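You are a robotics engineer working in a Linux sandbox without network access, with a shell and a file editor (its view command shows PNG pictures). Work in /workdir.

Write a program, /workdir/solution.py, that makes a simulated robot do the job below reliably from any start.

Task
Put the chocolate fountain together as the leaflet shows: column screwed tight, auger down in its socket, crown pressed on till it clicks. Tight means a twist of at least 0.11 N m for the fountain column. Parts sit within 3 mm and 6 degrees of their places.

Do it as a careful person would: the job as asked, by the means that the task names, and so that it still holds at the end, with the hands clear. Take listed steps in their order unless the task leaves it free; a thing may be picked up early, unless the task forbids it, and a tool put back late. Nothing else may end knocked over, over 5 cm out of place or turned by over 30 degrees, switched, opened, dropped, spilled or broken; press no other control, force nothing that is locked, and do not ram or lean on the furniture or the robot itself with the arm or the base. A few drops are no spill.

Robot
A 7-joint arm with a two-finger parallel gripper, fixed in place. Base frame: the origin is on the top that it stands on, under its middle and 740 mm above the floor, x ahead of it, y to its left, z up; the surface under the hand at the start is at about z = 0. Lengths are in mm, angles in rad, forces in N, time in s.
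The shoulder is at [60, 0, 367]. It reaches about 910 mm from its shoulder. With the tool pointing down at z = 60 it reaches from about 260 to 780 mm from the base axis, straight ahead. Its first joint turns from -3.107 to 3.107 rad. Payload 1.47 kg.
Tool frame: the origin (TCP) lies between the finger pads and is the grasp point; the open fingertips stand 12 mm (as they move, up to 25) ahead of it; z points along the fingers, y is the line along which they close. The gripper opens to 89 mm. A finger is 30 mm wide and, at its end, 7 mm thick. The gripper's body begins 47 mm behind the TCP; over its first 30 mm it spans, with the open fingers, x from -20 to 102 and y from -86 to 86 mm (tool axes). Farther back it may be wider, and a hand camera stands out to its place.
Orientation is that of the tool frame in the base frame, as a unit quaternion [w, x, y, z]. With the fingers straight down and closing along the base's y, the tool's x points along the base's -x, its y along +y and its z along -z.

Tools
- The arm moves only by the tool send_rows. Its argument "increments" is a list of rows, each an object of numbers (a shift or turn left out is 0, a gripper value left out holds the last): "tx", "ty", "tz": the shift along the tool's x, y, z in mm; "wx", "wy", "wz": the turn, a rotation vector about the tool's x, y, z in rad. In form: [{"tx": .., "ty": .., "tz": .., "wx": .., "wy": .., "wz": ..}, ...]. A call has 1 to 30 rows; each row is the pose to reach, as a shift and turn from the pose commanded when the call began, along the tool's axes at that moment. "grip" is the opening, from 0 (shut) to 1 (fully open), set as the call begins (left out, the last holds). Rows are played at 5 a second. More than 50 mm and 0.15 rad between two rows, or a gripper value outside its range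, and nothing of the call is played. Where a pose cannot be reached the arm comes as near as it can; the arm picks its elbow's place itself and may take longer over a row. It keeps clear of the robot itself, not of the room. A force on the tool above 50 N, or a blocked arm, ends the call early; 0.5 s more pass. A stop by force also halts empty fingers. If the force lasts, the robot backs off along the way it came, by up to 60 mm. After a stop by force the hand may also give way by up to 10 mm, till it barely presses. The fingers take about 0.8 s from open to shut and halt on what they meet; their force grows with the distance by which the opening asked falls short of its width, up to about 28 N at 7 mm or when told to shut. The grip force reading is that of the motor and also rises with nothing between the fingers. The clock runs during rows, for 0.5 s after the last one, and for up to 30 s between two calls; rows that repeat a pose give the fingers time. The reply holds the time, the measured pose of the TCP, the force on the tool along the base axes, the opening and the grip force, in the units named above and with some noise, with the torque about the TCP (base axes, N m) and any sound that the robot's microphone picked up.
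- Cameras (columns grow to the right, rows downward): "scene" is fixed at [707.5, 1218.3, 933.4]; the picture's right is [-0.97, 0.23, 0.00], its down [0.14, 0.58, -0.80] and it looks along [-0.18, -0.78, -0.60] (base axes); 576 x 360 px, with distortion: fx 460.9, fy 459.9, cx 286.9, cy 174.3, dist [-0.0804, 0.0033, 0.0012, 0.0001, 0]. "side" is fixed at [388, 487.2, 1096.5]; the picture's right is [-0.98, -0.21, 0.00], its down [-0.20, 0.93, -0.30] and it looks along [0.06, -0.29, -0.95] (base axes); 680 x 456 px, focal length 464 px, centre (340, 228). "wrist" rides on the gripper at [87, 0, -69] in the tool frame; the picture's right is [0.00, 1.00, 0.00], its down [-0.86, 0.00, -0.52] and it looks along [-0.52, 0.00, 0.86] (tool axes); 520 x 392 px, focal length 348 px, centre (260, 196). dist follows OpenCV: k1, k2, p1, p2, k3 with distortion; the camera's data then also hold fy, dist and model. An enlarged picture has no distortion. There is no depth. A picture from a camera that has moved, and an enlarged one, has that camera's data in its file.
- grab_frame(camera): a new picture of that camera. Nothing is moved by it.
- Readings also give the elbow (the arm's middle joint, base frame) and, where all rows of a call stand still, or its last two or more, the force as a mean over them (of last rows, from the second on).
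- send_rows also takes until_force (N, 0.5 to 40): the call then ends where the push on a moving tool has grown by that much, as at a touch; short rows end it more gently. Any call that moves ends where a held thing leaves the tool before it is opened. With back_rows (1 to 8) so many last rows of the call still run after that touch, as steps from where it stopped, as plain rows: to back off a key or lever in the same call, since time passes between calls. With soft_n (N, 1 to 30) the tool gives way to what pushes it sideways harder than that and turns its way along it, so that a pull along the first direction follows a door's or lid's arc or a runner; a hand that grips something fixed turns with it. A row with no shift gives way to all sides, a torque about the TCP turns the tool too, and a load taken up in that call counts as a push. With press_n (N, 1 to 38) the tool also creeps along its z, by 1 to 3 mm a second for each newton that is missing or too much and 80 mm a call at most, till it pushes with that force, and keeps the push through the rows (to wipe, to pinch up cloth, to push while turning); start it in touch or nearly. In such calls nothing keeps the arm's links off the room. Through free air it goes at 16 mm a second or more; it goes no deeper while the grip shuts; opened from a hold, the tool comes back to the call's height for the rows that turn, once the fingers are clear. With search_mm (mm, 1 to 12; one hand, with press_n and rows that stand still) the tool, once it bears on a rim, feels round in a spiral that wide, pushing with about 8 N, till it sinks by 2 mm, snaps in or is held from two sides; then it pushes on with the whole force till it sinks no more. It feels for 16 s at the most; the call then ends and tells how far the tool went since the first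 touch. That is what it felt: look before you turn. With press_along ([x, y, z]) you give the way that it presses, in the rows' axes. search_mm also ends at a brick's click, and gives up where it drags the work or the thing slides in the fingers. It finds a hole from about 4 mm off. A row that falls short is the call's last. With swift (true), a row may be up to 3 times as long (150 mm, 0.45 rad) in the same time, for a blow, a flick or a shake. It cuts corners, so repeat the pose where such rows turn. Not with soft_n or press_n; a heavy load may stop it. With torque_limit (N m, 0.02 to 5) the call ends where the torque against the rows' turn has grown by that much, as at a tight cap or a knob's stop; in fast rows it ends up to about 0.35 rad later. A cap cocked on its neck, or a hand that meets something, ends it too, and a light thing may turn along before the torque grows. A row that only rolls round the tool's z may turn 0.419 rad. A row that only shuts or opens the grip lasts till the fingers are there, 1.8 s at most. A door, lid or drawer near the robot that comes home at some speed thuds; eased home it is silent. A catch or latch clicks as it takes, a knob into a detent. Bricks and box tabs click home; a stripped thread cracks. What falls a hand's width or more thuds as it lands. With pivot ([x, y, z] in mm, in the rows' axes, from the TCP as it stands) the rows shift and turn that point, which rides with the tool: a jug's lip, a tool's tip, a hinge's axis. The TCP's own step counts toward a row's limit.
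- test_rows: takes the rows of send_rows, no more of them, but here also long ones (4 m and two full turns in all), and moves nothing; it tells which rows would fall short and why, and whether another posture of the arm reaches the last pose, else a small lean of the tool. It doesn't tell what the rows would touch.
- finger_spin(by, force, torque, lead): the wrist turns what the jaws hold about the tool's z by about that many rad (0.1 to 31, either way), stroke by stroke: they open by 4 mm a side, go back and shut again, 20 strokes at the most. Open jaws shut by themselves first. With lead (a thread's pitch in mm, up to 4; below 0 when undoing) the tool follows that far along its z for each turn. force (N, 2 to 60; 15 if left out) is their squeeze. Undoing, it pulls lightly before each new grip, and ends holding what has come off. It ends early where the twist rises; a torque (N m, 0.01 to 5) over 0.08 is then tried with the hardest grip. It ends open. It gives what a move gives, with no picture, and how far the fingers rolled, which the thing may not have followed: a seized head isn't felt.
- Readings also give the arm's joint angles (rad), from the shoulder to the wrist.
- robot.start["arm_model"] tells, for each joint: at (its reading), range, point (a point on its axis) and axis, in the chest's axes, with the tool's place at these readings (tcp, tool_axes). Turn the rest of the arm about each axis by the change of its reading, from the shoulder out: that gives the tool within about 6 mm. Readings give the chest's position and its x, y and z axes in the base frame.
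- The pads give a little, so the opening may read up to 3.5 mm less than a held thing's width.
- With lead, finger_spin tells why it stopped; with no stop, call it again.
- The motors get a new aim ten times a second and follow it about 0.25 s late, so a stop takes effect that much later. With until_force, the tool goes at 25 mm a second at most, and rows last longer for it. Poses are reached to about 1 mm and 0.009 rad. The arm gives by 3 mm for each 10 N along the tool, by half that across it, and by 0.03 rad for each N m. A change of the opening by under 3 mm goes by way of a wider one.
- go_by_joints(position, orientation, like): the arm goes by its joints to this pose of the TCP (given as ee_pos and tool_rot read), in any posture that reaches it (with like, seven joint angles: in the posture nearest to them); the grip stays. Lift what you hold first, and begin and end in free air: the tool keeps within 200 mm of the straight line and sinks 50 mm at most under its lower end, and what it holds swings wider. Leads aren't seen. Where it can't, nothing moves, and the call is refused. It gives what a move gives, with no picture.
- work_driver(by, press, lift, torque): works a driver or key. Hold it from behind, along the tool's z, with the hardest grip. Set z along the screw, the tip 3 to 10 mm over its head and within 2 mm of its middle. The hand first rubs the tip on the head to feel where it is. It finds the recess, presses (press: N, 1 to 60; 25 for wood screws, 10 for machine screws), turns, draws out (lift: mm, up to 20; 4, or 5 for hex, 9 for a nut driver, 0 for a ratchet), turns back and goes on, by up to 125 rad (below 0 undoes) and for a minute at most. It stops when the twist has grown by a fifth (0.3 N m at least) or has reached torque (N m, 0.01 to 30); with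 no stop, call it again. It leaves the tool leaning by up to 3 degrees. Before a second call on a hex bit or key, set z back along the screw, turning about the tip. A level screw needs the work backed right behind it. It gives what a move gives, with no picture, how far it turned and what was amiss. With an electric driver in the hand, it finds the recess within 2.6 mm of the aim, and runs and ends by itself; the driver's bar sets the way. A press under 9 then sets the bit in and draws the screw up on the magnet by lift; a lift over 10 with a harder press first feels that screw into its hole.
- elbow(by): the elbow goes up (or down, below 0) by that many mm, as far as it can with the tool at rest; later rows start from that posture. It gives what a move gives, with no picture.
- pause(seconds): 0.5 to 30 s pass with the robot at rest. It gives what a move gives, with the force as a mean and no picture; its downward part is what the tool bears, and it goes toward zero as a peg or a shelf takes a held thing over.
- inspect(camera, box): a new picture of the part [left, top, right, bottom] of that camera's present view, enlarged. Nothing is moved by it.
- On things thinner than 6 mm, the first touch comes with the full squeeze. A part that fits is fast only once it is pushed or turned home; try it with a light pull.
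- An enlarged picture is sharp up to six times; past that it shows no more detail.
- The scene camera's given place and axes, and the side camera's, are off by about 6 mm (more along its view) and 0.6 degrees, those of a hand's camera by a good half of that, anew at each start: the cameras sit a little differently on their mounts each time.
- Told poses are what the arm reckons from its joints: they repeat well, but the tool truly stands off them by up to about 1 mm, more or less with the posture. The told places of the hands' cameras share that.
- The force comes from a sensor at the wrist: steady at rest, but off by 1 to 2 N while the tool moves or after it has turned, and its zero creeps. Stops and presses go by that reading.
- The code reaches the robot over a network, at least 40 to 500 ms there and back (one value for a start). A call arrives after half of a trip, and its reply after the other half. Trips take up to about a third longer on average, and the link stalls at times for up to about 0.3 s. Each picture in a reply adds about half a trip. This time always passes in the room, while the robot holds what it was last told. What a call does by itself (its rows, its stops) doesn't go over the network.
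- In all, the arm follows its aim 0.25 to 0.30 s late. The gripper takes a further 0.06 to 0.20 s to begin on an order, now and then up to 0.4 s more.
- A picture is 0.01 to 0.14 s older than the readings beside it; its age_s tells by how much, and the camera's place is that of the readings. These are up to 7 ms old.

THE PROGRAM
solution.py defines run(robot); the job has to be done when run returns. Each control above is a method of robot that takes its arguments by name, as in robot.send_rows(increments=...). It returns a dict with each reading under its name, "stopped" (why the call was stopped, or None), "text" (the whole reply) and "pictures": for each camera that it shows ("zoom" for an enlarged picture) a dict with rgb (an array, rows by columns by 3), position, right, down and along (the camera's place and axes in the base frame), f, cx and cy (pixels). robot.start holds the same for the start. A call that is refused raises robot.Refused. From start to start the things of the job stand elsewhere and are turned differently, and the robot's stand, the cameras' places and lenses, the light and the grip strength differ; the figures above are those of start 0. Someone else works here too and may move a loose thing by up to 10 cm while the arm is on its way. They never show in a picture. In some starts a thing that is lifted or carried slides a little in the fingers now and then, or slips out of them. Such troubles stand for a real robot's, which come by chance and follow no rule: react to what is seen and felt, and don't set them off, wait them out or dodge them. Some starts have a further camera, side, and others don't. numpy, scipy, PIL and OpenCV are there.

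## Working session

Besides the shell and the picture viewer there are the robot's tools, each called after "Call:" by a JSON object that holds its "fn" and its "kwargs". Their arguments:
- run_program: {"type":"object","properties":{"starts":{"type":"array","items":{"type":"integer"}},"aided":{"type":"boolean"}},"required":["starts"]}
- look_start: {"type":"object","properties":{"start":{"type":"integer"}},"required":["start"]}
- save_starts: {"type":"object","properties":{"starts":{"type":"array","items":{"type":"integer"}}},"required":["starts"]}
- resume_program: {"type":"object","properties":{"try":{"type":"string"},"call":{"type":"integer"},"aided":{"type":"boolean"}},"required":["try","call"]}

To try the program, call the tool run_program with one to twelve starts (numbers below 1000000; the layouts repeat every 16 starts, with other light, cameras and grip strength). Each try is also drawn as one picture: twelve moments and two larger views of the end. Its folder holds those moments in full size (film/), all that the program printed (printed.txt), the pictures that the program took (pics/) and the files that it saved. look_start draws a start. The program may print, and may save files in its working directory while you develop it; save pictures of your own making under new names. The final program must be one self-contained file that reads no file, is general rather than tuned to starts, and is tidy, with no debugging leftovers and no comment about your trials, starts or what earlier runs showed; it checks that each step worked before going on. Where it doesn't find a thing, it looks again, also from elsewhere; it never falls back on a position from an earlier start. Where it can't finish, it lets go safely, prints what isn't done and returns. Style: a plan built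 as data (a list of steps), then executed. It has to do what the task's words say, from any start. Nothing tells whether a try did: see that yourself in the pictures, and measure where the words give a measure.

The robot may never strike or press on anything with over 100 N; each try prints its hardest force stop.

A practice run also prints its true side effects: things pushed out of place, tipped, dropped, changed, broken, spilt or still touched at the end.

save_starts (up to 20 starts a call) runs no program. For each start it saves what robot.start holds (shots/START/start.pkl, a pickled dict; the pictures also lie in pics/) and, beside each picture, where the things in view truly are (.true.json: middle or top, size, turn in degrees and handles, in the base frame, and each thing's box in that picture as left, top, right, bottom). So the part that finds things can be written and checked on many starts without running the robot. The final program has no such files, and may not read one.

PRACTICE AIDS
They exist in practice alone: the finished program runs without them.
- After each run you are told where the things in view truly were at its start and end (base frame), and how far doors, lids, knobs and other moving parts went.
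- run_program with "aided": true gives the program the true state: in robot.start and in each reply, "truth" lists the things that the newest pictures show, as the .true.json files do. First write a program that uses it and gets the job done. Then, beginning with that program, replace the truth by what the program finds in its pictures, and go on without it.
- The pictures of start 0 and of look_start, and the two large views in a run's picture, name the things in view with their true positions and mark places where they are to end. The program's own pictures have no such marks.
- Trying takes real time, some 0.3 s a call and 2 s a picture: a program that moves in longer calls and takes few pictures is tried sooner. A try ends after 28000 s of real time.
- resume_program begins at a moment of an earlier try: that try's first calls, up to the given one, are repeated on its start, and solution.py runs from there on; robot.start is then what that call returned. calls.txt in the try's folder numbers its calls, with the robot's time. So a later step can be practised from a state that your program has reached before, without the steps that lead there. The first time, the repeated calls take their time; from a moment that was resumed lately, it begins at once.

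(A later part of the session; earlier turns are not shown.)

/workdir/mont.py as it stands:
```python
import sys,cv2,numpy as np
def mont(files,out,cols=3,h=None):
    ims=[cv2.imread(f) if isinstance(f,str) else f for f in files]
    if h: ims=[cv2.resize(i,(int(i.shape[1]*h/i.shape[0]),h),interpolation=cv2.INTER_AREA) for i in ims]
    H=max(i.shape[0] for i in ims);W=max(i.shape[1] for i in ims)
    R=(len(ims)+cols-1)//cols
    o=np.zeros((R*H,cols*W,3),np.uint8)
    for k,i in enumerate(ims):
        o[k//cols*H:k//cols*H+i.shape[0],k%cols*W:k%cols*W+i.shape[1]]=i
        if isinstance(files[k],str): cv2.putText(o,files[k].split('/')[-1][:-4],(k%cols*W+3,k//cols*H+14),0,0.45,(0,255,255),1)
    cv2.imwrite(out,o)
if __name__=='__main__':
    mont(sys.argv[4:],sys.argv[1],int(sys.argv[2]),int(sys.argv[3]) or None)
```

```bash
cd /workdir && cat src/50_job.py src/60_plan.py; cat dev/x_log.py; cat dev/t14.py; cat dev/fake.py
```

```text
# ---------------------------------------------------------------- handling the parts

STAND_OFF = 70.0
CREEP = dict(step=1.5, until_force=4)
GUARDED = dict(step=5, until_force=5)
LIFTING = dict(step=5, until_force=12)
THREAD_PITCH, TIGHTENING = 3.0, 0.25


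def tool_poses(T, grip, count=24):
    """The tool's poses for that grip on a part at pose T, all round the part's axis."""
    return [T @ pose(turn=spin * Z) @ grip.tool for spin in around(count)]


def grip_balls(grip):
    return np.r_[finger_balls(grip.width), finger_balls(grip.opening), palm_balls(grip.opening)]


def backed(tool, far=STAND_OFF):
    return tool @ pose(-far * Z)


class Job:
    """The steps of the plan. Each checks its result, and may be begun anew after a Trouble."""

    def __init__(self, robot):
        self.arm = Arm(robot)
        self.eyes = Eyes(self.arm)

    @property
    def room(self):
        return self.arm.room

    def hover(self, name):
        """How far above its seat the part is clear of the fountain."""
        return self.room.shapes['base'].height + 25 - PARTS[name].seat

    def threaded(self, name, T):
        """Whether the part at pose T is on the fountain, at whatever height."""
        p = local(self.room.seat(name), T[:3, 3])
        return norm(p[:2]) < 10 and p[2] < self.hover(name) - 15 and T[2, 2] > 0.8

    def seat_routes(self, name, grip):
        """Routes from above that bring the part to its seat; a six-sided one best in line with the base."""
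        seat = self.room.seat(name)
        paths = [[shifted(T, rise * seat[:3, 2]) for rise in np.linspace(self.hover(name), 0, 4)] + [backed(T)]
                 for T in tool_poses(seat, grip)]
        out_of_line = np.abs(np.sin(3 * around(len(paths)))) * bool(SHAPES[name].spin_period)
        return self.arm.routes(paths, grip_balls(grip), 1.5, 3 * out_of_line)

    def pick_routes(self, name, T, to_seat):
        """Ways to take the part at pose T, as grips and tool poses, and their routes.

        to_seat: only grips with which the part can be put on.
        """
        ways, routes = [], []
        for grip in PARTS[name].grips:
            tools = tool_poses(T, grip, 12 if name == 'guide' else 24)
            paths = [[backed(G), backed(G, STAND_OFF / 2), G, shifted(G, STAND_OFF * Z)] for G in tools]
            found = self.arm.routes(paths, grip_balls(grip), 2, grip.cost, skip=(name,))
            onward = [route.cost for route in self.seat_routes(name, grip)[:1]] if found and to_seat else [0]
            routes += [Route(cost + more, len(ways) + index, joints) for cost, index, joints in found for more in onward]
            ways += [(grip, G) for G in tools]
        return ways, sorted(routes, key=lambda route: route.cost)

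    def pick(self, name):
        """Takes the part up. Tells whether the grip will do for putting it on."""
        arm, room = self.arm, self.room
        ways, routes = self.pick_routes(name, room.parts[name], True)
        will_do = bool(routes)
        if not will_do:
            ways, routes = self.pick_routes(name, room.parts[name], False)
        arm.grip, tool = ways[arm.travel(routes)]
        tool = self.follow(name, tool, 8)
        self.approach(name, tool)
        try:
            arm.settle(self.follow(name, tool, 4), 0.4)
            arm.set_gap(0, 4)
            if not -4 < arm.gap - arm.grip.width < 2:
                raise Trouble(f'the fingers closed to {arm.gap:.0f} mm, not on the {arm.grip.width} mm of the {name}')
        except Trouble:
            self.release()
            raise
        arm.held, arm.in_hand, arm.clicked = name, inv(arm.tcp) @ room.parts.pop(name), False
        if not self.threaded(name, arm.part) and not arm.line(shifted(arm.tcp, 45 * Z), **LIFTING):
            raise Trouble(f'lifting the {name} was stopped: {arm.reading["stopped"]}')
        return will_do

    def follow(self, name, tool, span):
        """Looks at the part again, and moves the tool pose along with what has changed."""
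        before = self.room.parts[name]
        score, T = self.eyes.spot(name, before, (0, 4), span)
        if score < SURE:
            raise Trouble(f'the {name} is no longer where it was seen')
        self.room.parts[name] = T
        return frame(T[:3, 3], T[:3, 2], before[:3, 0]) @ inv(before) @ tool

    def approach(self, name, tool):
        self.arm.set_gap(self.arm.grip.opening)
        self.arm.settle(backed(tool), 0.6)
        if not self.arm.line(tool, **GUARDED):
            self.arm.line(backed(tool), step=10)
            raise Trouble(f'the fingers met something on their way to the {name}')

    def release(self):
        """Opens the fingers and draws them back."""
        arm = self.arm
        if arm.held:
            self.room.parts[arm.held], arm.held = arm.part, None
        arm.set_gap(arm.grip.opening, 3)
        arm.line(backed(arm.tcp), **GUARDED)

    def note_loss(self):
        """If the fingers have closed on nothing, counts the part as having fallen straight down."""
        arm, name = self.arm, self.arm.held
        if name and arm.gap < 0.15 * arm.grip.width:
            T, seat = arm.part, self.room.seat(name)
            fallen = resting(SHAPES[name], T, self.room.ground(T[:3, 3]))
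            arm.held, self.room.parts[name] = None, seat if norm(local(seat, T[:3, 3])[:2]) < 15 else fallen
            raise Trouble(f'the {name} slipped out of the fingers')

    def check_hold(self):
        seen = self.eyes.check_hand()
        self.note_loss()
        if not seen:
            raise BadHold(f'the {self.arm.held} does not show where it should be held')

    def above_seat(self):
        return local(self.room.seat(self.arm.held), self.arm.part[:3, 3])[2]

    def over_seat(self, rise, spin=0.0):
        """The tool pose that holds the part on the fountain's axis, that far above its seat and turned by spin."""
        seat = self.room.seat(self.arm.held)
        T = frame(on_axis(seat, rise), seat[:3, 2], self.arm.part[:3, 0])
        return T @ pose(turn=spin * Z) @ inv(self.arm.in_hand)

    def aim(self, spin=0.0):
        """Looks at the fountain and the held part, and brings their axes into line."""
        if not self.eyes.check_fountain():
            raise BadHold('the fountain is no longer where it was seen')
        self.check_hold()
        self.arm.settle(self.over_seat(self.above_seat(), spin))

    def lower(self, name, feel):
        """Creeps down till the part touches; if that is too soon, feels round by so many mm for the way on."""
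        arm, part = self.arm, PARTS[name]
        stages = [rise for rise in (part.entry + 4, part.entry + 1, part.proud - 5) if rise < self.above_seat() - 1]
        touched = not all(arm.line(self.over_seat(rise), **CREEP) for rise in stages)
        self.note_loss()
        if feel and self.above_seat() > part.proud + 2.5:
            down = -self.room.parts['base'][:3, 2] @ arm.tcp[:3, :3]
            arm.call('send_rows', increments=[{'tz': 0.0}] * 3, press_n=5, press_along=down.tolist(), search_mm=feel)
        return touched and self.above_seat() < part.proud + 2.5

    def put_on(self, name):
        """Lowers the held part along the fountain's axis till it rests, and lets go of it."""
        arm, hover, entry = self.arm, self.hover(name), PARTS[name].entry
        if not self.threaded(name, arm.part):
            arm.rise(hover + 20 - self.above_seat())
            arm.travel(self.seat_routes(name, arm.grip._replace(tool=inv(arm.in_hand))))
        try:
            if self.above_seat() > entry + 12:
                self.aim()
                arm.line(self.over_seat(entry + 8), **GUARDED)
            for spin, feel in ((0, 0), (0, 3), (0.45, 3), (-0.7, 5)):
                self.note_loss()
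                if arm.reading['stopped']:
                    arm.line(self.over_seat(self.above_seat() + 8), **LIFTING)
                self.aim(spin * (name == 'auger'))
                if self.lower(name, feel):
                    return self.release()
            raise Trouble(f'the {name} stays {self.above_seat():.0f} mm above its seat')
        except Trouble:
            if arm.held:
                arm.line(shifted(arm.tcp, (hover - self.above_seat()) * self.room.parts['base'][:3, 2]), **LIFTING)
            raise

    def free_spots(self, reach):
        """Spots on the bench with room for a thing of that reach, and how unhandy each is."""
        room = self.room
        spots = room.spots(40)
        b = np.abs(local(room.board, spots)[:, :2])
        free = np.minimum(room.distance(spots + 20 * Z, ground=False), room.distance(spots + 90 * Z, ground=False))
        costs = (1.5 * (np.abs((b - BOARD_HALF).max(1)) < reach + 10) + 100 / np.clip(free, 1, 120)
                 + np.abs(norm(spots, axis=1) - 500) / 250 + norm(spots - self.arm.tcp[:3, 3], axis=1) / 600)
        usable = np.flatnonzero((free > reach + 15) & np.all(b < TABLE_HALF - 100, axis=1))
        return [(spots[i], costs[i]) for i in usable[np.argsort(costs[usable])][:40]]

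    def set_down(self):
        """Puts the held part on a free spot from which it can be taken up better: upright, if the grip allows."""
        arm, name, shape = self.arm, self.arm.held, SHAPES[self.arm.held]
        hinge = unit(np.cross(arm.in_hand[2, :3], -Z) + 1e-3 * arm.in_hand[1, :3])
        for tilt in PARTS[name].rights + PARTS[name].fallen:
            places, costs = [], []
            for (spot, cost), spin in product(self.free_spots(shape.reach), around(12)):
                T = pose(spot, spin * Z) @ pose(turn=np.radians(tilt) * hinge)
                places.append(resting(shape, shifted(T, spot - shape.middle(T)), self.room.ground(spot)))
                costs.append(cost)
            tools = [T @ inv(arm.in_hand) for T in places]
            paths = [[shifted(G, STAND_OFF * Z), G, backed(G)] for G in tools]
            for route in arm.routes(paths, grip_balls(arm.grip), 1.5, np.array(costs))[:20]:
                if tilt in PARTS[name].rights or self.pick_routes(name, places[route.index], tilt < 150)[1]:
                    with suppress(NoWay):
                        arm.travel([route])
                        if arm.line(shifted(tools[route.index], 10 * Z), **GUARDED):
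                            arm.line(shifted(tools[route.index], -8 * Z), **CREEP)
                        return self.release()
        raise Trouble(f'there is no place to put the {name} down')

    def verify(self, name, proud=0.0, bearing=None):
        """Sees that the part sits in its seat, or proud of it by no more than that."""
        off, askew = self.eyes.misfit(name, bearing)
        if off > proud + 2.2 or askew > 4:
            raise Trouble(f'the {name} is {off:.1f} mm and {askew:.0f} degrees off its seat')
        if not proud and name not in self.room.built:
            self.room.build(name)

    def survey(self):
        self.eyes.survey()

    def place(self, name):
        """Fetches the part and puts it on the fountain."""
        arm, room, proud = self.arm, self.room, PARTS[name].proud
        self.note_loss()
        try:
            if not arm.held:
                self.eyes.find(name)
                if norm(local(room.seat(name), room.parts[name][:3, 3])) < proud + 5:
                    with suppress(Trouble):
                        return self.verify(name, proud)
                if not self.pick(name):
                    self.check_hold()
                    raise BadHold(f'the {name} has to be put down and gripped anew')
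            self.check_hold()
            self.put_on(name)
        except (BadHold, NoWay):
            if arm.held:
                self.set_down()
                self.eyes.find('base')
            raise
        self.verify(name, proud)

    def reach_over(self, name, grip):
        """Brings the fingers down along the fountain's axis to the part that stands on it."""
        arm, room = self.arm, self.room
        rise = local(room.seat(name), room.parts[name][:3, 3])[2]
        room.parts[name] = room.seat(name) @ pose(rise * Z)
        arm.grip, tools = grip, tool_poses(room.parts[name], grip)
        tool = tools[arm.travel(arm.routes([[backed(G), G] for G in tools], grip_balls(grip), 2, skip=(name,)))]
        try:
            tool = shifted(tool, self.follow(name, tool, 8)[:3, 3] - tool[:3, 3])
        except Trouble:
            self.eyes.find('base')
            raise
        self.approach(name, tool)
        arm.settle(tool)

    def screw(self, name):
        """Turns the column onto its thread till it is tight."""
        self.reach_over(name, PARTS[name].grips[0])
        before = self.arm.tcp[2, 3]
        stop = self.arm.call('finger_spin', by=20, force=15, lead=THREAD_PITCH, torque=TIGHTENING)['stopped']
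        self.room.parts[name] = shifted(self.room.parts[name], (self.arm.tcp[2, 3] - before) * Z)
        self.release()
        if 'torque asked for' not in str(stop):
            raise Trouble(f'the twist did not rise to {TIGHTENING} N m: {stop}')
        self.verify(name)

    def press(self, name):
        """Presses on the crown's rim with the fingertips till it clicks, unless it has clicked already."""
        arm = self.arm
        if not arm.clicked:
            self.reach_over(name, across((0, 15, SHAPES[name].height + 5, 44, 0))[0]._replace(opening=44))
            above = arm.tcp
            for force in (7, 14, 25):
                if not arm.clicked:
                    arm.line(backed(above, -8 - force / 3), step=1, until_force=force)
                    arm.line(above, step=5)
            self.release()
        if not arm.clicked:
            raise Trouble(f'the {name} has not clicked home')
        self.verify(name)

    def check(self):
        """Looks at the finished fountain from another side."""
        bearing = bearing_of(self.arm.tcp[:3, 3] - self.room.parts['base'][:3, 3]) + 1.5
        for name in self.room.built[3:]:
            self.verify(name, bearing=bearing)

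    def withdraw(self):
        """Leaves the hand empty and well above the work."""
        if self.room is not None:
            self.note_loss()
            if self.arm.held:
                self.set_down()
            self.eyes.face(carry(self.room.board, SWEEP_SPOTS[-1]), 520, 0)


# ---------------------------------------------------------------- the plan

Step = namedtuple('Step', 'words action arguments')

PLAN = [
    Step('find the parts', Job.survey, ()),
    Step('set the column on the base', Job.place, ('column',)),
    Step('screw the column tight', Job.screw, ('column',)),
    Step('lower the auger into its socket', Job.place, ('auger',)),
    Step('put on the large tier', Job.place, ('large tier',)),
    Step('put on the medium tier', Job.place, ('medium tier',)),
    Step('put on the small tier', Job.place, ('small tier',)),
    Step('set the crown on the column', Job.place, ('crown',)),
    Step('press the crown till it clicks', Job.press, ('crown',)),
    Step('put on the auger guide', Job.place, ('guide',)),
    Step('check the fountain', Job.check, ()),
    Step('take the hand away', Job.withdraw, ()),
]
ATTEMPTS = 7


def carried_out(job, step):
    for _ in range(ATTEMPTS):
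        try:
            step.action(job, *step.arguments)
            return True
        except Trouble as trouble:
            print(f'Trying to {step.words}: {trouble}.')
    return False


def run(robot):
    job = Job(robot)
    for number, step in enumerate(PLAN):
        if not carried_out(job, step):
            carried_out(job, PLAN[-1])
            print('Not done:', '; '.join(left.words for left in PLAN[number:-1]) or step.words)
            return
    print('The fountain is put together.')


# ---- dev logging
import pickle,time,os,traceback
np.set_printoptions(suppress=True,linewidth=200,precision=1)
_L=open('log.txt','w');_S={'n':0,'arm':None,'view':None}
def _log(*a):
    print('%6.1f'%_S['arm'].reading['time_s'],*a,file=_L,flush=True)
def _desc(T,sh=None): return f"{(sh.middle(T) if sh else T[:3,3])} ax{(np.degrees(T[:2,2]))} t{degrees_between(T[:3,2],Z):.1f} yaw{np.degrees(bearing_of(T[:3,0])):.0f}"
def _wrap(cls,name,after=None,before=None):
    f=getattr(cls,name)
    def g(self,*a,**k):
        b=before(self,*a,**k) if before else None
        try: r=f(self,*a,**k)
        except Trouble as e:
            if not getattr(e,'seen',0): e.seen=1;_log('!!',name,e)
            raise
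        if after: after(self,r,b,*a,**k)
        return r
    setattr(cls,name,g)
def _call(self,r,b,c,**k):
    _S['arm']=self;_S['calls']=_S.get('calls',0)+1
    extra=[l for l in r['text'].split('\n') if l and ':' not in l and c not in('inspect','grab_frame')]
    if c=='go_by_joints' and np.abs(self.joints-k['like']).max()>0.05: _log('  joints off',(self.joints-k['like']).round(2).tolist())
    if r.get('stopped') or r.get('heard') or extra or 'search_mm' in k: _log('  call',_S['calls'],c,str(r.get('stopped')).replace('the force on the tool changed by as much as was asked','TOUCH').split('; the comm')[0],r.get('heard'),extra,r.get('ee_pos'),'F',r.get('wrist_force'),'M',r.get('moment'),'gap',r.get('finger_gap'),r.get('fingers rolled',''))
_wrap(Arm,'call',_call)
def _snap(self,v,b,points=None):
    _S['n']+=1;os.makedirs('d',exist_ok=True);room=self.room;arm=self.arm
    _S.setdefault('all',[]).append(dict(jpg=cv2.imencode('.png',v.rgb)[1],camera=v.camera.copy(),f=v.f,centre=v.centre,free=np.packbits(v.free),tcp=arm.tcp,gap=arm.gap,q=arm.joints,held=arm.held,grip=arm.grip and tuple(arm.grip),in_hand=arm.in_hand,parts=dict(room.parts),built=list(room.built),board=room.board,leaflet=room.leaflet,mount=self.mount,call=_S['calls']))
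    d=_S['all'][-1];d['size']=v.size;del d['jpg']
    pickle.dump(_S['all'],open('snaps.pkl','wb'))
_wrap(Eyes,'snap',_snap)
_m=match
def match(*a,**k):
    s=_m(*a,**k);_S.setdefault('sc',[]).append(round(float(s.score),2));return s
_r=refine
def refine(*a,**k):
    s=_r(*a,**k);_S['rs']=round(float(s.score),2);return s
_se=search
def search(views,name,tilts,*a):
    t=time.process_time();r=_se(views,name,tilts,*a);_log(' search',name,tilts,len(views),[(round(float(s.score),2),SHAPES[name].middle(s.pose).round()) for s in r[:2]],'%.0fs'%(time.process_time()-t));return r
_wrap(Eyes,'spot',lambda s,r,b,n,T,*a,**k:_log(f' spot#{_S["n"]}',n,'%.2f'%r.score,_desc(r.pose,SHAPES[n]),'d',SHAPES[n].middle(r.pose)-SHAPES[n].middle(T)))
_wrap(Eyes,'calibrate',lambda s,r,b,*a:_log(' calib',_S['sc'][-6:],s.mount[:3,3]-CAMERA_MOUNT[:3,3],_desc(s.room.parts['base'])))
_wrap(Eyes,'check_hand',lambda s,r,b:_log(f' hand#{_S["n"]}',r,_S['sc'][-1],'d',s.arm.in_hand[:3,3]-b[:3,3],np.degrees(turn_of(s.arm.in_hand@inv(b))),'y%.1f'%s.arm.in_hand[1,3],'gap',s.arm.gap),lambda s:s.arm.in_hand)
_wrap(Eyes,'check_fountain',lambda s,r,b:_log(f' fount#{_S["n"]}',r,_S['rs'],'d',s.room.parts['base'][:3,3]-b[:3,3]),lambda s:s.room.parts['base'])
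_wrap(Eyes,'misfit',lambda s,r,b,n,*a,**k:_log(f' misfit#{_S["n"]}',n,np.array(r),_S['sc'][-2:],_desc(s.room.parts['base'])))
_wrap(Job,'pick',lambda s,r,b,n:_log(' picked',n,r,'lean %.0f'%np.degrees(np.arctan2(-s.arm.in_hand[0,2],-s.arm.in_hand[2,2])),'gap',s.arm.gap))
_wrap(Job,'lower',lambda s,r,b,*a:_log(' lower',a,r,'%.1f'%s.above_seat()))
_wrap(Job,'set_down',lambda s,r,b,n,*a:_log(' set_down',n,_desc(s.room.parts[n],SHAPES[n])))
_co=carried_out
def carried_out(job,step):
    _S['arm']=job.arm;_log('==',step.words,'call',_S.get('calls',0))
    try: return _co(job,step)
    except Exception: _log(traceback.format_exc());raise
from fake import *
# offline planning: fallen parts at random places
rng=np.random.default_rng(int(sys.argv[1]))
order=['column','auger','large tier','medium tier','small tier','crown','guide']
for name in order:
  for tilt in PARTS[name].fallen:
    out=[]
    for k in range(5):
        job=job_at('025_start14',16);a=job.arm;room=a.room
        for n in order[:order.index(name)]: room.build(n)
        room.parts.pop(name);sh=SHAPES[name]
        while 1:
            p=carry(room.board,(rng.uniform(-330,330),rng.uniform(-200,120),0))
            if room.distance(p[None]+30*Z,ground=False)[0]>sh.reach: break
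        T=pose(turn=rng.uniform(0,7)*Z)@pose(turn=np.radians(tilt)*X);T=resting(sh,shifted(T,p-sh.middle(T)),room.ground(p));room.parts[name]=T
        job.eyes.spot=lambda n,T,*a:Sight(1,T);o=''
        t=time.time()
        try:
            for it in range(3):
                a.robot.send_rows0=Fake.send_rows
                def sr(increments,grip=None,**k): a.robot.width=a.grip.width if a.grip else 0;return Fake.send_rows(a.robot,increments,grip)
                a.robot.send_rows=sr
                w=job.pick(name);o+=f'g{degrees_between(a.grip.tool[:3,2],-Z):.0f} '
                if w:
                    a.rise(job.hover(name)+20-job.above_seat());a.travel(job.seat_routes(name,a.grip._replace(tool=inv(a.in_hand))));o+='OK';break
                job.set_down();T=room.parts[name];tl=degrees_between(T[:3,2],Z);o+=f'd{tl:.0f} '
                if tl<65: room.parts[name]=resting(sh,pose(T[:3,3]),room.ground(T[:3,3]))
        except Trouble as e: o+='FAIL '+str(e)[9:20]+str(local(room.board,p)[:2].round())
        out.append(o+f' {time.time()-t:.0f}s')
    print(name,tilt,' | '.join(out),flush=True)
from lib import *
class Fake:
    class Refused(Exception):pass
    def __init__(s,n):
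        s.start=pickle.load(open(f'/workdir/shots/{n}/start.pkl','rb'));s.k=Kinematics(s.start);s.q=np.array(s.start['joint angles']);s.gap=89.;s.width=0;s.calls=0
        s.start.update(s.reply())
    def reply(s):
        T=s.k.tcp(s.q)[0];x,y,z,w=Rotation.from_matrix(T[:3,:3]).as_quat();s.calls+=1
        return {'ee_pos':T[:3,3].tolist(),'tool_rot':[w,x,y,z],'joint angles':s.q.tolist(),'finger_gap':s.gap,'stopped':None,'wrist_force':[0,0,0],'mean force':[0,0,0],'truth':[],'text':''}
    def go_by_joints(s,position,orientation,like): s.q=np.array(like);return s.reply()
    def pause(s,seconds): return s.reply()
    def grab_frame(s,camera): return s.reply()
    def send_rows(s,increments,grip=None,**k):
        if grip is not None:s.gap=max(grip*89,s.width if grip==0 else 0)
        T0=s.k.tcp(s.q)[0]
        for r in increments:
            T=T0@pose([r.get(a,0) for a in('tx','ty','tz')],[r.get(a,0) for a in('wx','wy','wz')])
            q,ok=s.k.solve(T[None],s.q[None]);s.q=q[0]
        return s.reply()
def why(arm,paths,hand,skip=()):
    paths=np.array(paths);q=None
    for k in range(paths.shape[1]):
        q,ok=arm.model.solve(paths[:,k],q);g=arm.model.clearance(q,arm.room,hand,skip)
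        print(k,' '.join('%3d'%x if o else '  -' for x,o in zip(g,ok)))
    return q
def job_at(run,n):
    x=snaps(run)[n];s=int(run.split('start')[1]);f=Fake(s%16);f.q=x['q'];f.gap=x['gap'];job=Job(f);a=job.arm
    a.reading=f.reply();a.room=room_of(x);a.held=x['held'];a.in_hand=x['in_hand'];job.eyes.mount=x['mount'];a.grip=x.get('grip') and Grip(*x['grip'])
    return job
```

```bash
cd /workdir && cat dev/lib.py dev/sn.py dev/ed.py dev/build.sh; ls runs | tail -20; ls; ls dev
```

```text
import sys,glob,pickle,json,time,os
os.environ['OPENBLAS_NUM_THREADS']='1'
sys.path[:0]=['/workdir','/workdir/dev']
for _f in sorted(glob.glob('/workdir/src/[0-8]*.py')): exec(compile(open(_f).read(),_f,'exec'))
from mont import mont
np.set_printoptions(suppress=True,linewidth=170,precision=2)
NAMES={'fountain base':'base','fountain column':'column','fountain auger':'auger','large fountain tier':'large tier','medium fountain tier':'medium tier','small fountain tier':'small tier','fountain crown':'crown','auger guide':'guide','red work board':'board','chocolate fountain leaflet':'leaflet'}
def truth(s):
    th={}
    for f in glob.glob(f'/workdir/shots/{s%16}/pics/*.true.json'):
        for t in json.load(open(f))['things']: th[NAMES[t['name']]]=t
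    return th
def true_board(s):
    T=truth(s)
    if 'board' in T: t=T['board'];return pose(np.r_[t['centre'][:2],0],np.radians(t['yaw'])*Z)
    t=T['auger'];return pose(np.r_[t['centre'][:2],0],np.radians(t['yaw'])*Z)@pose([165,-75,0])
def draw(view,items,txt='',step=None):
    im=(255*(view.rgb[...,::-1]/255.)**0.75).astype(np.uint8).copy()
    im[view.free==0,0]=np.minimum(im[view.free==0,0].astype(int)+50,255)
    for sh,T in items:
        px=view.outline(sh,T,step or 5*view.pixel_size(sh.middle(T)))[1]
        for p in px: cv2.circle(im,tuple(int(x) for x in np.clip(np.round(p*16),-1e5,1e5)),14,(0,255,0),-1,cv2.LINE_AA,4)
    cv2.putText(im,txt,(3,18),0,0.6,(0,255,255),2)
    return im
def load(f,key='views'):
    d=pickle.load(open('/workdir/runs/'+f,'rb'));vs=[]
    for x in (d[key] if isinstance(d,dict) else d):
        v=View.__new__(View);v.tint=0;v.__dict__.update(x);vs.append(v)
    return d,vs
def snaps(run):
    d=pickle.load(open(f'/workdir/runs/{run}/snaps.pkl','rb'))
    fs=[f for f in sorted(glob.glob(f'/workdir/runs/{run}/pics/*.png')) if ('wrist' in f or 'zoom' in f) and '/000_' not in f]
    for x,f in zip(d,fs): x['file']=f
    assert len(fs)==len(d),(len(fs),len(d))
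    return [None]+d
def view_of(x):
    v=View(cv2.imread(x['file'])[...,::-1].copy(),x['camera'],x['f'],x['centre'])
    v.free=np.unpackbits(x['free'])[:v.free.size].reshape(v.free.shape);return v
def room_of(x):
    r=Room(x['board']);r.leaflet=x['leaflet'];r.parts=dict(x['parts']);r.built=list(x['built']);r.shapes['base']=assembled(r.built);r.unknown_below=0;return r
def sheet(ims,cols,out='a'):
    ims=[cv2.copyMakeBorder(i[:392,:576],0,392-min(392,i.shape[0]),0,576-min(576,i.shape[1]),0) for i in ims]
    ims+=[ims[0]*0]*(-len(ims)%cols)
    cv2.imwrite(f'/workdir/v/{out}.png',np.vstack([np.hstack(ims[i:i+cols]) for i in range(0,len(ims),cols)]))
from lib import *
S=snaps(sys.argv[1]);ims=[]
for a in sys.argv[2:]:
    n=int(a.rstrip('r'));x=S[n];y=S[min(n+1,len(S)-1)];v=view_of(x);r=room_of(x)
    items=r.others()+([(SHAPES[x['held']],x['tcp']@(y if y['held'] else x)['in_hand'])] if x['held'] else [])
    ims.append(draw(v,[] if 'r' in a else items,a))
sheet(ims,min(3,len(ims)))
def sub(f,a,b):
    f='/workdir/'+f;s=open(f).read();assert s.count(a)==1,(f,a,s.count(a));open(f,'w').write(s.replace(a,b))
def between(f,a,b,new):
    f='/workdir/'+f;s=open(f).read();assert s.count(a)==1,(f,a,s.count(a));i=s.index(a);j=s.index(b,i+1) if b else len(s);open(f,'w').write(s[:i]+new+s[j:])
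#!/bin/bash
cd /workdir; cat src/[0-8]*.py "$@" > solution.py
019_start14
020_start23
020_start24
020_start29
020_start34
020_start35
020_start38
020_start39
020_start44
021_start1
021_start14
021_start4
021_start9
022_start14
023_start14
024_start14
025_start1
025_start14
025_start4
025_start9
__pycache__
dev
mont.py
pics
runs
shots
solution.py
src
start0
v
build.sh
ed.py
fake.py
lib.py
meas.py
meas2.py
mini.py
rbuild.sh
rect.py
rings.py
sn.py
t1.py
t10.py
t11.py
t12.py
t13.py
t14.py
t2.py
t3.py
t4.py
t5.py
t6.py
t7.py
t8.py
t9.py
t9b.py
x_a.py
x_b.py
x_c.py
x_common.py
x_log.py
x_survey.py
```

```bash
cd /workdir && dev/build.sh dev/x_log.py && python -m pyflakes solution.py 2>&1 | head; nproc
```

```text
python3.13: No module named pyflakes
2
```

Call:
{"fn": "run_program", "kwargs": {"starts": [98,103,108,106]}}

```text
start 98: the program ran to its end; ended at 798 s after 497 calls; force stops 0; side effects: none; picture: runs/026_start98/film.png
truly, at the start (base frame, mm): fountain base middle [516.0, -120.0, 58.0], turned -45.0 degrees; fountain auger middle [470.0, 67.0, 110.0], turned -45.0 degrees; large fountain tier middle [317.0, 136.0, 28.0], turned -148.0 degrees; medium fountain tier middle [842.0, -269.0, 25.0], turned 139.0 degrees; small fountain tier middle [670.0, -225.0, 24.0], turned 15.0 degrees; auger guide middle [834.0, -122.0, 16.0], turned 85.0 degrees; fountain column middle [468.0, -443.0, 23.0], turned -46.0 degrees; fountain crown middle [226.0, -3.0, 23.0], turned 110.0 degrees; red work board middle [534.0, -102.0, 20.0], turned -45.0 degrees
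truly, at the end (base frame, mm): fountain base middle [516.0, -120.0, 58.0], turned -45.0 degrees; fountain auger middle [517.0, -120.0, 170.0], turned -48.0 degrees; large fountain tier middle [516.0, -120.0, 136.0], turned 137.0 degrees; medium fountain tier middle [516.0, -120.0, 170.0], turned -102.0 degrees; small fountain tier middle [516.0, -120.0, 203.0], turned -29.0 degrees; auger guide middle [518.0, -119.0, 268.0], turned 133.0 degrees; fountain column middle [516.0, -120.0, 159.0], turned -177.0 degrees; fountain crown middle [516.0, -120.0, 244.0], turned 34.0 degrees; red work board middle [534.0, -102.0, 20.0], turned -45.0 degrees
Trying to lower the auger into its socket: the auger is 2.3 mm and 0 degrees off its seat.
Trying to check the fountain: the guide is 3.1 mm and 0 degrees off its seat.
Trying to check the fountain: the guide is 3.2 mm and 0 degrees off its seat.
The fountain is put together.

start 103: the program ran to its end; ended at 140 s after 75 calls; force stops 0; side effects: none; picture: runs/026_start103/film.png
truly, at the start (base frame, mm): fountain base middle [395.0, -284.0, 58.0], turned -180.0 degrees; fountain auger middle [560.0, -383.0, 110.0], turned -180.0 degrees; large fountain tier middle [726.0, -331.0, 28.0], turned -147.0 degrees; medium fountain tier middle [105.0, -458.0, 24.0], turned 19.0 degrees; small fountain tier middle [306.0, -59.0, 14.0], turned 66.0 degrees; auger guide middle [57.0, -298.0, 26.0], turned 13.0 degrees; fountain column middle [458.0, -597.0, 23.0], turned 175.0 degrees; fountain crown middle [484.0, -142.0, 15.0], turned 14.0 degrees; red work board middle [395.0, -309.0, 20.0], turned -180.0 degrees
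truly, at the end (base frame, mm): fountain base middle [395.0, -284.0, 58.0], turned -180.0 degrees; fountain auger middle [560.0, -383.0, 110.0], turned -180.0 degrees; large fountain tier middle [726.0, -331.0, 28.0], turned -147.0 degrees; medium fountain tier middle [105.0, -458.0, 24.0], turned 19.0 degrees; small fountain tier middle [306.0, -59.0, 14.0], turned 66.0 degrees; auger guide middle [57.0, -298.0, 26.0], turned 13.0 degrees; fountain column middle [458.0, -597.0, 23.0], turned 175.0 degrees; fountain crown middle [484.0, -142.0, 15.0], turned 14.0 degrees; red work board middle [395.0, -309.0, 20.0], turned -180.0 degrees
Trying to set the column on the base: there is no free way for the arm.
Trying to set the column on the base: there is no free way for the arm.
Trying to set the column on the base: there is no free way for the arm.
Trying to set the column on the base: there is no free way for the arm.
Trying to set the column on the base: there is no free way for the arm.
Trying to set the column on the base: there is no free way for the arm.
Trying to set the column on the base: there is no free way for the arm.
Not done: set the column on the base; screw the column tight; lower the auger into its socket; put on the large tier; put on the medium tier; put on the small tier; set the crown on the column; press the crown till it clicks; put on the auger guide; check the fountain

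start 108: the program ran to its end; ended at 1133 s after 438 calls; force stops 0; side effects: none; picture: runs/026_start108/film.png
truly, at the start (base frame, mm): fountain base middle [361.0, -186.0, 55.0], turned -174.0 degrees; fountain auger middle [565.0, -380.0, 110.0], turned 180.0 degrees; large fountain tier middle [717.0, -287.0, 28.0], turned -159.0 degrees; medium fountain tier middle [75.0, -379.0, 26.0], turned -144.0 degrees; small fountain tier middle [192.0, -240.0, 24.0], turned 167.0 degrees; auger guide middle [174.0, -83.0, 16.0], turned 50.0 degrees; fountain column middle [508.0, -231.0, 93.0], turned -1.0 degrees; fountain crown middle [477.0, -422.0, 25.0], turned 147.0 degrees; red work board middle [400.0, -305.0, 20.0], turned -180.0 degrees; sweet bun middle [333.0, -872.0, 284.0]
truly, at the end (base frame, mm): fountain base middle [362.0, -183.0, 55.0], turned -178.0 degrees; fountain auger middle [363.0, -172.0, 166.0], turned 127.0 degrees; large fountain tier middle [717.0, -287.0, 28.0], turned -159.0 degrees; medium fountain tier middle [75.0, -379.0, 26.0], turned -144.0 degrees; small fountain tier middle [192.0, -240.0, 24.0], turned 167.0 degrees; auger guide middle [174.0, -83.0, 16.0], turned 50.0 degrees; fountain column middle [362.0, -174.0, 155.0], turned 32.0 degrees; fountain crown middle [477.0, -422.0, 25.0], turned 147.0 degrees; red work board middle [400.0, -305.0, 20.0], turned -180.0 degrees
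Trying to lower the auger into its socket: the auger is 2.9 mm and 0 degrees off its seat.
Trying to lower the auger into its socket: the auger is nowhere to be seen.
Trying to lower the auger into its socket: the auger is nowhere to be seen.
Trying to lower the auger into its socket: the auger is nowhere to be seen.
Trying to lower the auger into its socket: the auger is nowhere to be seen.
Trying to lower the auger into its socket: the auger is nowhere to be seen.
Trying to lower the auger into its socket: the auger is nowhere to be seen.
Not done: lower the auger into its socket; put on the large tier; put on the medium tier; put on the small tier; set the crown on the column; press the crown till it clicks; put on the auger guide; check the fountain

start 106: the program crashed; ended at 979 s after 518 calls; force stops 0; side effects: none; picture: runs/026_start106/film.png
truly, at the start (base frame, mm): fountain base middle [552.0, 156.0, 58.0], turned -135.0 degrees; fountain auger middle [739.0, 202.0, 110.0], turned -135.0 degrees; large fountain tier middle [738.0, 407.0, 28.0], turned 168.0 degrees; medium fountain tier middle [684.0, 8.0, 22.0], turned 89.0 degrees; small fountain tier middle [400.0, 67.0, 24.0], turned -135.0 degrees; auger guide middle [479.0, -97.0, 26.0], turned -148.0 degrees; fountain column middle [322.0, -146.0, 83.0], turned 117.0 degrees; fountain crown middle [416.0, 236.0, 15.0], turned 58.0 degrees; red work board middle [569.0, 138.0, 20.0], turned -135.0 degrees
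truly, at the end (base frame, mm): fountain base middle [552.0, 156.0, 58.0], turned -135.0 degrees; fountain auger middle [552.0, 155.0, 170.0], turned -128.0 degrees; large fountain tier middle [552.0, 156.0, 136.0], turned 48.0 degrees; medium fountain tier middle [552.0, 155.0, 170.0], turned 118.0 degrees; small fountain tier middle [552.0, 155.0, 203.0], turned -120.0 degrees; auger guide middle [369.0, 305.0, 16.0], turned 150.0 degrees; fountain column middle [552.0, 156.0, 159.0], turned 132.0 degrees; fountain crown middle [552.0, 156.0, 244.0], turned 58.0 degrees; red work board middle [569.0, 138.0, 20.0], turned -135.0 degrees
Trying to put on the medium tier: the medium tier stays 15 mm above its seat.
Trying to put on the auger guide: the guide is 2.6 mm and 0 degrees off its seat.
Traceback (most recent call last):
  File "solution.py", line 1552, in place
    raise BadHold(f'the {name} has to be put down and gripped anew')
<run_path>.BadHold: the guide has to be put down and gripped anew

During handling of the above exception, another exception occurred:

Traceback (most recent call last):
  File "solution.py", line 1652, in run
    if not carried_out(job, step):
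           ~~~~~~~~~~~^^^^^^^^^^^
  File "solution.py", line 1709, in carried_out
    try: return _co(job,step)
                ~~~^^^^^^^^^^
  File "solution.py", line 1642, in carried_out
    step.action(job, *step.arguments)
    ~~~~~~~~~~~^^^^^^^^^^^^^^^^^^^^^^
  File "solution.py", line 1557, in place
    self.set_down()
    ~~~~~~~~~~~~~^^
  File "solution.py", line 1674, in g
    if after: after(self,r,b,*a,**k)
              ~~~~~^^^^^^^^^^^^^^^^^
TypeError: <lambda>() missing 1 required positional argument: 'n'
```

```bash
cd /workdir; cat runs/026_start98/log.txt | cut -c1-210
```

```text
   0.0 == find the parts call 0
  36.3  search base (0, 5) 6 [(0.36, array([ 519., -120.,   55.])), (0.09, array([305., 121.,  62.]))] 3s
  45.9  spot#7 base 0.73 [ 515.4 -117.5   54.7] ax[ 0.2 -0.3] t0.4 yaw-0 d [-3.9  2.  -0.5]
  55.1   joints off [-0.09, 0.0, 0.09, 0.0, -0.01, -0.0, 0.01]
  74.6  calib [0.67, 0.73, 0.66, 0.76, 0.79, 0.7] [-1.5 -1.1 -2.8] [ 516.8 -120.     9.8] ax[-0. -0.] t0.0 yaw-0
  78.9  search large tier (0,) 6 [(0.59, array([317., 136.,  25.])), (0.21, array([222.,  -5.,   9.]))] 3s
  78.9  search medium tier (0,) 6 [(0.66, array([ 843., -270.,   27.])), (0.21, array([ 674., -221.,   24.]))] 3s
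  78.9  search small tier (0,) 6 [(0.65, array([ 670., -226.,   24.])), (0.65, array([ 670., -226.,   24.]))] 2s
  78.9  search crown (0,) 6 [(0.37, array([226.,  -3.,  21.])), (0.33, array([474.,  65.,  22.]))] 2s
  78.9  search guide (0,) 6 [(0.53, array([ 835., -122.,   17.])), (0.14, array([ 521., -394.,   20.]))] 3s
  78.9  search column (0, 4) 6 [(0.17, array([688., 272.,  84.])), (0.15, array([955.,  25.,  84.]))] 2s
  78.9  search column (94,) 6 [(0.46, array([ 468., -443.,   20.])), (0.24, array([ 903., -417.,   27.]))] 9s
  78.9 == set the column on the base call 49
 109.5  spot#15 column 0.62 [ 469.  -443.6   22.2] ax[-41.6 -39. ] t95.2 yaw-52 d [ 1.  -0.2  2.4]
 116.8  spot#16 column 0.53 [ 468.4 -442.8   22.9] ax[-41.7 -39. ] t94.7 yaw-52 d [-0.5  0.9  0.8]
 126.5  spot#17 column 0.55 [ 468.3 -443.    23.2] ax[-41.7 -39. ] t94.9 yaw-52 d [-0.2 -0.2  0.3]
 134.5  picked column True lean 55 gap 42.8
 135.6  hand#18 True 0.43 d [-0.6  2.   1.8] [-0.5 -1.2  0.7] y0.8 gap 42.8
 140.9   joints off [0.04, -0.01, -0.06, 0.0, 0.04, 0.01, -0.02]
 144.2  fount#19 True 0.56 d [-0.9  0.4  0.1]
 145.7  hand#20 True 0.57 d [ 0.1  0.  -0.1] [ 0.   0.6 -0.1] y0.8 gap 42.4
 152.5  fount#21 True 0.53 d [0.1 0.  0.1]
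 154.1  hand#22 True 0.57 d [ 0.1 -0.  -0. ] [ 0. -0. -0.] y0.8 gap 42.4
 162.6   call 90 send_rows stopped in row 8: TOUCH None [] [520.3, -136.0, 174.8] F [0.2, -0.3, 0.0] M [0.02, 0.03, 0.06] gap 42.4 
 162.6  lower ('column', 0) True 6.5
 174.1  misfit#24 column [5.7 0.4] [0.73, 0.66] [ 516.4 -120.4   10. ] ax[-0.1  0. ] t0.1 yaw-45
 174.1 == screw the column tight call 98
 176.0   joints off [-0.11, -0.0, 0.11, 0.0, -0.0, -0.0, 0.01]
 177.2  spot#25 column 0.62 [ 516.6 -120.1  165.1] ax[-0.1  0.1] t0.2 yaw-45 d [0.4 0.3 0.1]
 257.5   call 110 finger_spin the twist at the wrist rose to the torque asked for None [] [516.3, -119.9, 232.3] F [-0.1, 0.0, 0.2] M [0.03, -0.02, -0.02] gap 47.6 12.339
 269.5  misfit#27 column [0.4 0.1] [0.74, 0.63] [ 515.9 -120.5   10.1] ax[-0.  0.] t0.0 yaw-45
 269.5 == lower the auger into its socket call 118
 272.9  spot#28 auger 0.54 [470.3  67.8 110.7] ax[ 0.5 -0.8] t1.0 yaw-24 d [-1.1  1.1  0.8]
 276.4  spot#29 auger 0.63 [470.3  67.5 110.5] ax[ 0.3 -0.3] t0.4 yaw-44 d [ 0.1 -0.4 -0.2]
 284.7  spot#30 auger 0.53 [470.   68.2 109.9] ax[-0.  -0.1] t0.1 yaw-44 d [-0.4  0.7 -0.6]
 293.0  picked auger True lean 20 gap 12.5
 294.2  hand#31 True 0.53 d [0.  0.9 0.1] [-0.1 -0.  -0.5] y-0.0 gap 12.5
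 301.2  fount#32 True 0.78 d [0.1 0.1 0. ]
 302.8  hand#33 True 0.54 d [ 0.2  0.2 -0.2] [-0.1 -0.  -0.3] y0.1 gap 12.5
 310.7  fount#34 True 0.64 d [ 0.7 -0.2 -0. ]
 312.3  hand#35 True 0.53 d [ 0.2 -0.   0.1] [-0.   0.2 -0.1] y0.1 gap 12.5
 343.1   call 159 send_rows stopped in row 27: TOUCH None [] [520.4, -123.0, 270.5] F [-0.2, 0.3, 0.6] M [0.08, 0.07, 0.0] gap 12.5 
 343.1  lower ('auger', 0) True -0.2
 356.3  misfit#37 auger [2.3 0.3] [0.67, 0.54] [ 516.4 -121.    10. ] ax[-0.   0.2] t0.2 yaw-45
 359.4  spot#38 auger 0.51 [ 516.9 -119.1  170.1] ax[-0.2 -1. ] t1.1 yaw-47 d [0.2 1.3 0.3]
 364.1  misfit#40 auger [0.6 1. ] [0.66, 0.5] [ 515.7 -120.2   10. ] ax[0.1 0.2] t0.2 yaw-45
 364.1 == put on the large tier call 175
 368.1  spot#41 large tier 0.70 [317.2 135.6  26.9] ax[-0.3  0.3] t0.4 yaw0 d [ 0.4 -0.7  1.6]
 373.5  spot#42 large tier 0.70 [316.8 136.   27.3] ax[-0.2  0.1] t0.2 yaw0 d [-0.4  0.3  0.4]
 381.1  spot#43 large tier 0.61 [316.9 136.1  27.7] ax[0.1 0.1] t0.1 yaw0 d [0.  0.1 0.4]
 386.9  picked large tier True lean 45 gap 51.7
 388.1  hand#44 True 0.69 d [-0.3  0.3  0.2] [-0.  -0.4  0. ] y-0.1 gap 51.7
 397.0  fount#45 True 0.54 d [ 0.2 -0.3 -0. ]
 398.5  hand#46 True 0.61 d [0.3 0.1 0.2] [ 0.   0.6 -0. ] y-0.1 gap 51.7
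 410.4  fount#47 True 0.57 d [0.2 0.1 0. ]
 411.9  hand#48 True 0.49 d [-0.1  0.   0. ] [-0.1 -0.1  0.1] y-0.0 gap 51.7
 424.3   call 214 send_rows stopped in row 26: TOUCH None [] [519.8, -125.2, 168.1] F [-0.1, 0.1, 0.3] M [-0.01, 0.01, 0.01] gap 51.7 
 424.3  lower ('large tier', 0) True 0.0
 436.9  misfit#50 large tier [0.3 0.1] [0.5, 0.64] [ 516.2 -120.6   10.1] ax[0.  0.1] t0.1 yaw-45
 436.9 == put on the medium tier call 222
 441.2  spot#51 medium tier 0.74 [ 843.  -269.7   26.1] ax[ 4.3 -1.3] t4.5 yaw0 d [ 0.2  0.1 -0.8]
 445.4  spot#52 medium tier 0.78 [ 842.9 -269.6   25.8] ax[ 4.4 -1.6] t4.6 yaw0 d [-0.1  0.1 -0.4]
 455.1  spot#53 medium tier 0.77 [ 842.9 -269.6   25.3] ax[ 4.2 -1.6] t4.5 yaw0 d [-0.  -0.  -0.4]
 462.8  picked medium tier True lean 42 gap 46.1
 464.0  hand#54 True 0.8 d [-0.3 -0.1  0.2] [ 0.  -0.2 -0. ] y-0.1 gap 46.1
 473.8  fount#55 True 0.59 d [ 0.1  0.2 -0. ]
 475.3  hand#56 True 0.75 d [ 0.4  0.1 -0.2] [-0.1  0.3  0.1] y-0.0 gap 46.1
 484.7  fount#57 True 0.54 d [-0.1  0.1  0. ]
 486.2  hand#58 True 0.65 d [-0.1 -0.   0. ] [-0.  -0.2  0. ] y-0.0 gap 46.1
 498.4   call 263 send_rows stopped in row 26: TOUCH None [] [519.4, -125.5, 202.3] F [0.0, 0.1, 0.2] M [0.0, 0.04, 0.01] gap 46.1 
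 498.4  lower ('medium tier', 0) True 0.1
 509.6  misfit#60 medium tier [0.2 0.1] [0.5, 0.66] [ 516.4 -120.7   10.1] ax[0.  0.1] t0.1 yaw-45
 509.6 == put on the small tier call 271
 513.8  spot#61 small tier 0.78 [ 670.1 -226.    24.1] ax[0.2 0.3] t0.4 yaw-2 d [-0.1 -0.3  0.3]
 517.1  spot#62 small tier 0.79 [ 670.2 -225.3   24.1] ax[0.  0.3] t0.3 yaw-2 d [0.1 0.7 0.1]
 524.0  spot#63 small tier 0.79 [ 670.  -225.2   24.2] ax[-0.1  0.1] t0.2 yaw-2 d [-0.2  0.1  0.1]
 531.8  picked small tier True lean 0 gap 39.6
 533.0  hand#64 True 0.82 d [ 0.2 -0.  -0.3] [-0.1 -0.1 -0. ] y-0.1 gap 39.6
 540.7  fount#65 True 0.64 d [0.7 0.3 0. ]
 542.2  hand#66 True 0.8 d [0.  0.  0.2] [0.  0.2 0. ] y-0.1 gap 39.6
 550.3  fount#67 True 0.67 d [-0.5  0.1  0. ]
 551.9  hand#68 True 0.78 d [ 0. -0.  0.] [0.  0.2 0. ] y-0.1 gap 39.6
 565.9   call 309 send_rows stopped in row 16: TOUCH None [] [516.8, -120.1, 230.6] F [0.2, 0.1, 0.3] M [-0.02, 0.01, 0.0] gap 39.6 
 565.9  lower ('small tier', 0) True -0.0
 580.3  misfit#70 small tier [0.3 0.1] [0.59, 0.73] [ 516.8 -120.8   10.1] ax[-0.   0.1] t0.1 yaw-45
 580.3 == set the crown on the column call 318
 584.6   joints off [0.06, -0.01, -0.06, 0.0, -0.01, -0.0, 0.01]
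 585.8  spot#71 crown 0.84 [226.3  -3.7  21.8] ax[-18.7 -18.6] t27.4 yaw-5 d [ 0.7 -0.6  0.5]
 590.2   joints off [0.06, -0.0, -0.07, -0.0, -0.01, 0.0, 0.01]
 591.4  spot#72 crown 0.84 [226.   -4.   22.4] ax[-18.9 -18.6] t27.6 yaw-6 d [-0.3 -0.2  0.5]
 601.1  spot#73 crown 0.76 [226.3  -3.6  22.8] ax[-18.9 -18.8] t27.8 yaw-6 d [0.3 0.4 0.4]
 606.2  picked crown True lean 40 gap 53.6
 607.4  hand#74 True 0.76 d [-0.2 -0.2  0.2] [ 0.1 -0.1 -0. ] y-0.1 gap 53.6
 613.4   joints off [0.06, 0.0, -0.07, -0.01, 0.01, 0.02, -0.01]
 616.8  fount#75 True 0.55 d [-0.2  0.2  0. ]
 618.3  hand#76 True 0.79 d [ 0.3 -0.  -0.2] [ 0.   0.5 -0. ] y-0.1 gap 53.6
 626.8  fount#77 True 0.42 d [-0.6  0.1  0. ]
 628.3  hand#78 True 0.77 d [-0.   0.1  0. ] [-0.  -0.1  0. ] y-0.0 gap 53.6
 637.5   call 357 send_rows stopped in row 11: TOUCH snap [] [518.6, -124.2, 266.1] F [0.4, -0.3, -2.3] M [0.02, -0.06, 0.0] gap 53.6 
 637.5  lower ('crown', 0) True 0.2
 649.0  misfit#80 crown [0.2 0.1] [0.6, 0.83] [ 516.1 -120.4   10. ] ax[0.  0.1] t0.1 yaw-45
 649.0 == press the crown till it clicks call 365
 653.4  misfit#82 crown [0.2 0.1] [0.61, 0.82] [ 516.1 -120.3    9.9] ax[0. 0.] t0.1 yaw-45
 653.4 == put on the auger guide call 370
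 657.7  spot#83 guide 0.77 [ 834.5 -121.7   16.5] ax[-0.1 -0.1] t0.1 yaw25 d [-0.9  0.7 -0.3]
 661.8  spot#84 guide 0.81 [ 835.2 -122.3   16.3] ax[ 0.1 -0.1] t0.1 yaw25 d [ 0.8 -0.6 -0.2]
 671.7  spot#85 guide 0.75 [ 834.7 -122.1   15.6] ax[ 0.1 -0.1] t0.2 yaw25 d [-0.5  0.2 -0.7]
 679.7  picked guide True lean -20 gap 23.9
 680.9  hand#86 True 0.72 d [ 0.8 -0.1 -1.2] [0.  0.4 0.3] y-0.0 gap 23.9
 688.4  fount#87 True 0.58 d [0.2 0.  0. ]
 689.9  hand#88 True 0.66 d [-0.2 -0.   0.3] [0.2 0.5 0.1] y-0.1 gap 23.9
 696.1  fount#89 True 0.57 d [0.7 0.5 0. ]
 697.6  hand#90 True 0.63 d [-1.3  0.1  2.3] [-0.2  3.2 -0.1] y0.0 gap 23.9
 707.6   call 411 send_rows stopped in row 16: TOUCH None [] [517.9, -119.2, 293.6] F [-0.4, -0.1, 0.5] M [0.03, -0.03, 0.01] gap 23.9 
 707.6  lower ('guide', 0) True -1.0
 720.4  misfit#92 guide [1.9 0.2] [0.57, 0.7] [ 516.3 -120.7   10. ] ax[0.  0.2] t0.2 yaw-45
 720.4 == check the fountain call 419
 725.2  misfit#94 large tier [0.5 0.2] [0.48, 0.76] [ 516.3 -120.8   10.1] ax[0.1 0.1] t0.2 yaw-45
 729.9  misfit#96 medium tier [0.5 0.1] [0.58, 0.78] [ 516.8 -120.3   10.2] ax[-0.   0.1] t0.1 yaw-45
 734.2  misfit#98 small tier [0.4 0.1] [0.59, 0.69] [ 516.9 -120.4   10.3] ax[-0.1  0.1] t0.2 yaw-45
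 738.8  misfit#100 crown [0.2 0.2] [0.59, 0.56] [ 516.9 -120.4   10.2] ax[-0.1  0.1] t0.1 yaw-45
 743.2  misfit#102 guide [3.1 0.1] [0.57, 0.71] [ 516.8 -120.4   10.2] ax[-0.1  0.1] t0.1 yaw-45
 747.8   joints off [-0.13, -0.0, 0.13, 0.0, 0.0, -0.01, 0.0]
 750.5  misfit#104 large tier [0.3 0.2] [0.61, 0.73] [ 517.4 -120.1   10.1] ax[-0.1  0.1] t0.1 yaw-45
 755.0  misfit#106 medium tier [0.3 0. ] [0.57, 0.76] [ 517.4 -119.9   10.3] ax[-0.1 -0. ] t0.1 yaw-45
 759.4  misfit#108 small tier [0.2 0.3] [0.56, 0.65] [ 517.4 -119.5   10.3] ax[-0.1  0. ] t0.1 yaw-45
 764.0  misfit#110 crown [0.6 0.1] [0.62, 0.61] [ 517.5 -119.7   10.3] ax[-0.1  0. ] t0.1 yaw-45
 768.5  misfit#112 guide [3.2 0.2] [0.6, 0.66] [ 517.4 -119.7   10.4] ax[-0.1 -0. ] t0.1 yaw-45
 775.9  misfit#114 large tier [0.4 0.2] [0.53, 0.76] [ 516.9 -120.    10.3] ax[-0.1 -0.1] t0.1 yaw-45
 780.3  misfit#116 medium tier [0.3 0.1] [0.55, 0.75] [ 516.5 -119.9   10.4] ax[-0.  -0.1] t0.1 yaw-45
 784.8  misfit#118 small tier [0.5 0.2] [0.57, 0.69] [ 516.4 -120.1   10.3] ax[-0. -0.] t0.0 yaw-45
 787.3   joints off [0.21, 0.0, -0.21, -0.0, 0.01, 0.01, -0.0]
 790.0  misfit#120 crown [0.4 0.2] [0.59, 0.58] [ 516.  -120.3   10.1] ax[ 0.  -0.1] t0.1 yaw-45
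 791.9   joints off [0.21, -0.0, -0.21, -0.0, 0.0, 0.0, 0.0]
 794.7  misfit#122 guide [1.  0.1] [0.55, 0.61] [ 515.3 -119.6   10.1] ax[ 0.1 -0.1] t0.1 yaw-45
 794.7 == take the hand away call 496
 797.5   joints off [-0.07, 0.0, 0.07, -0.0, 0.0, 0.0, -0.0]
```

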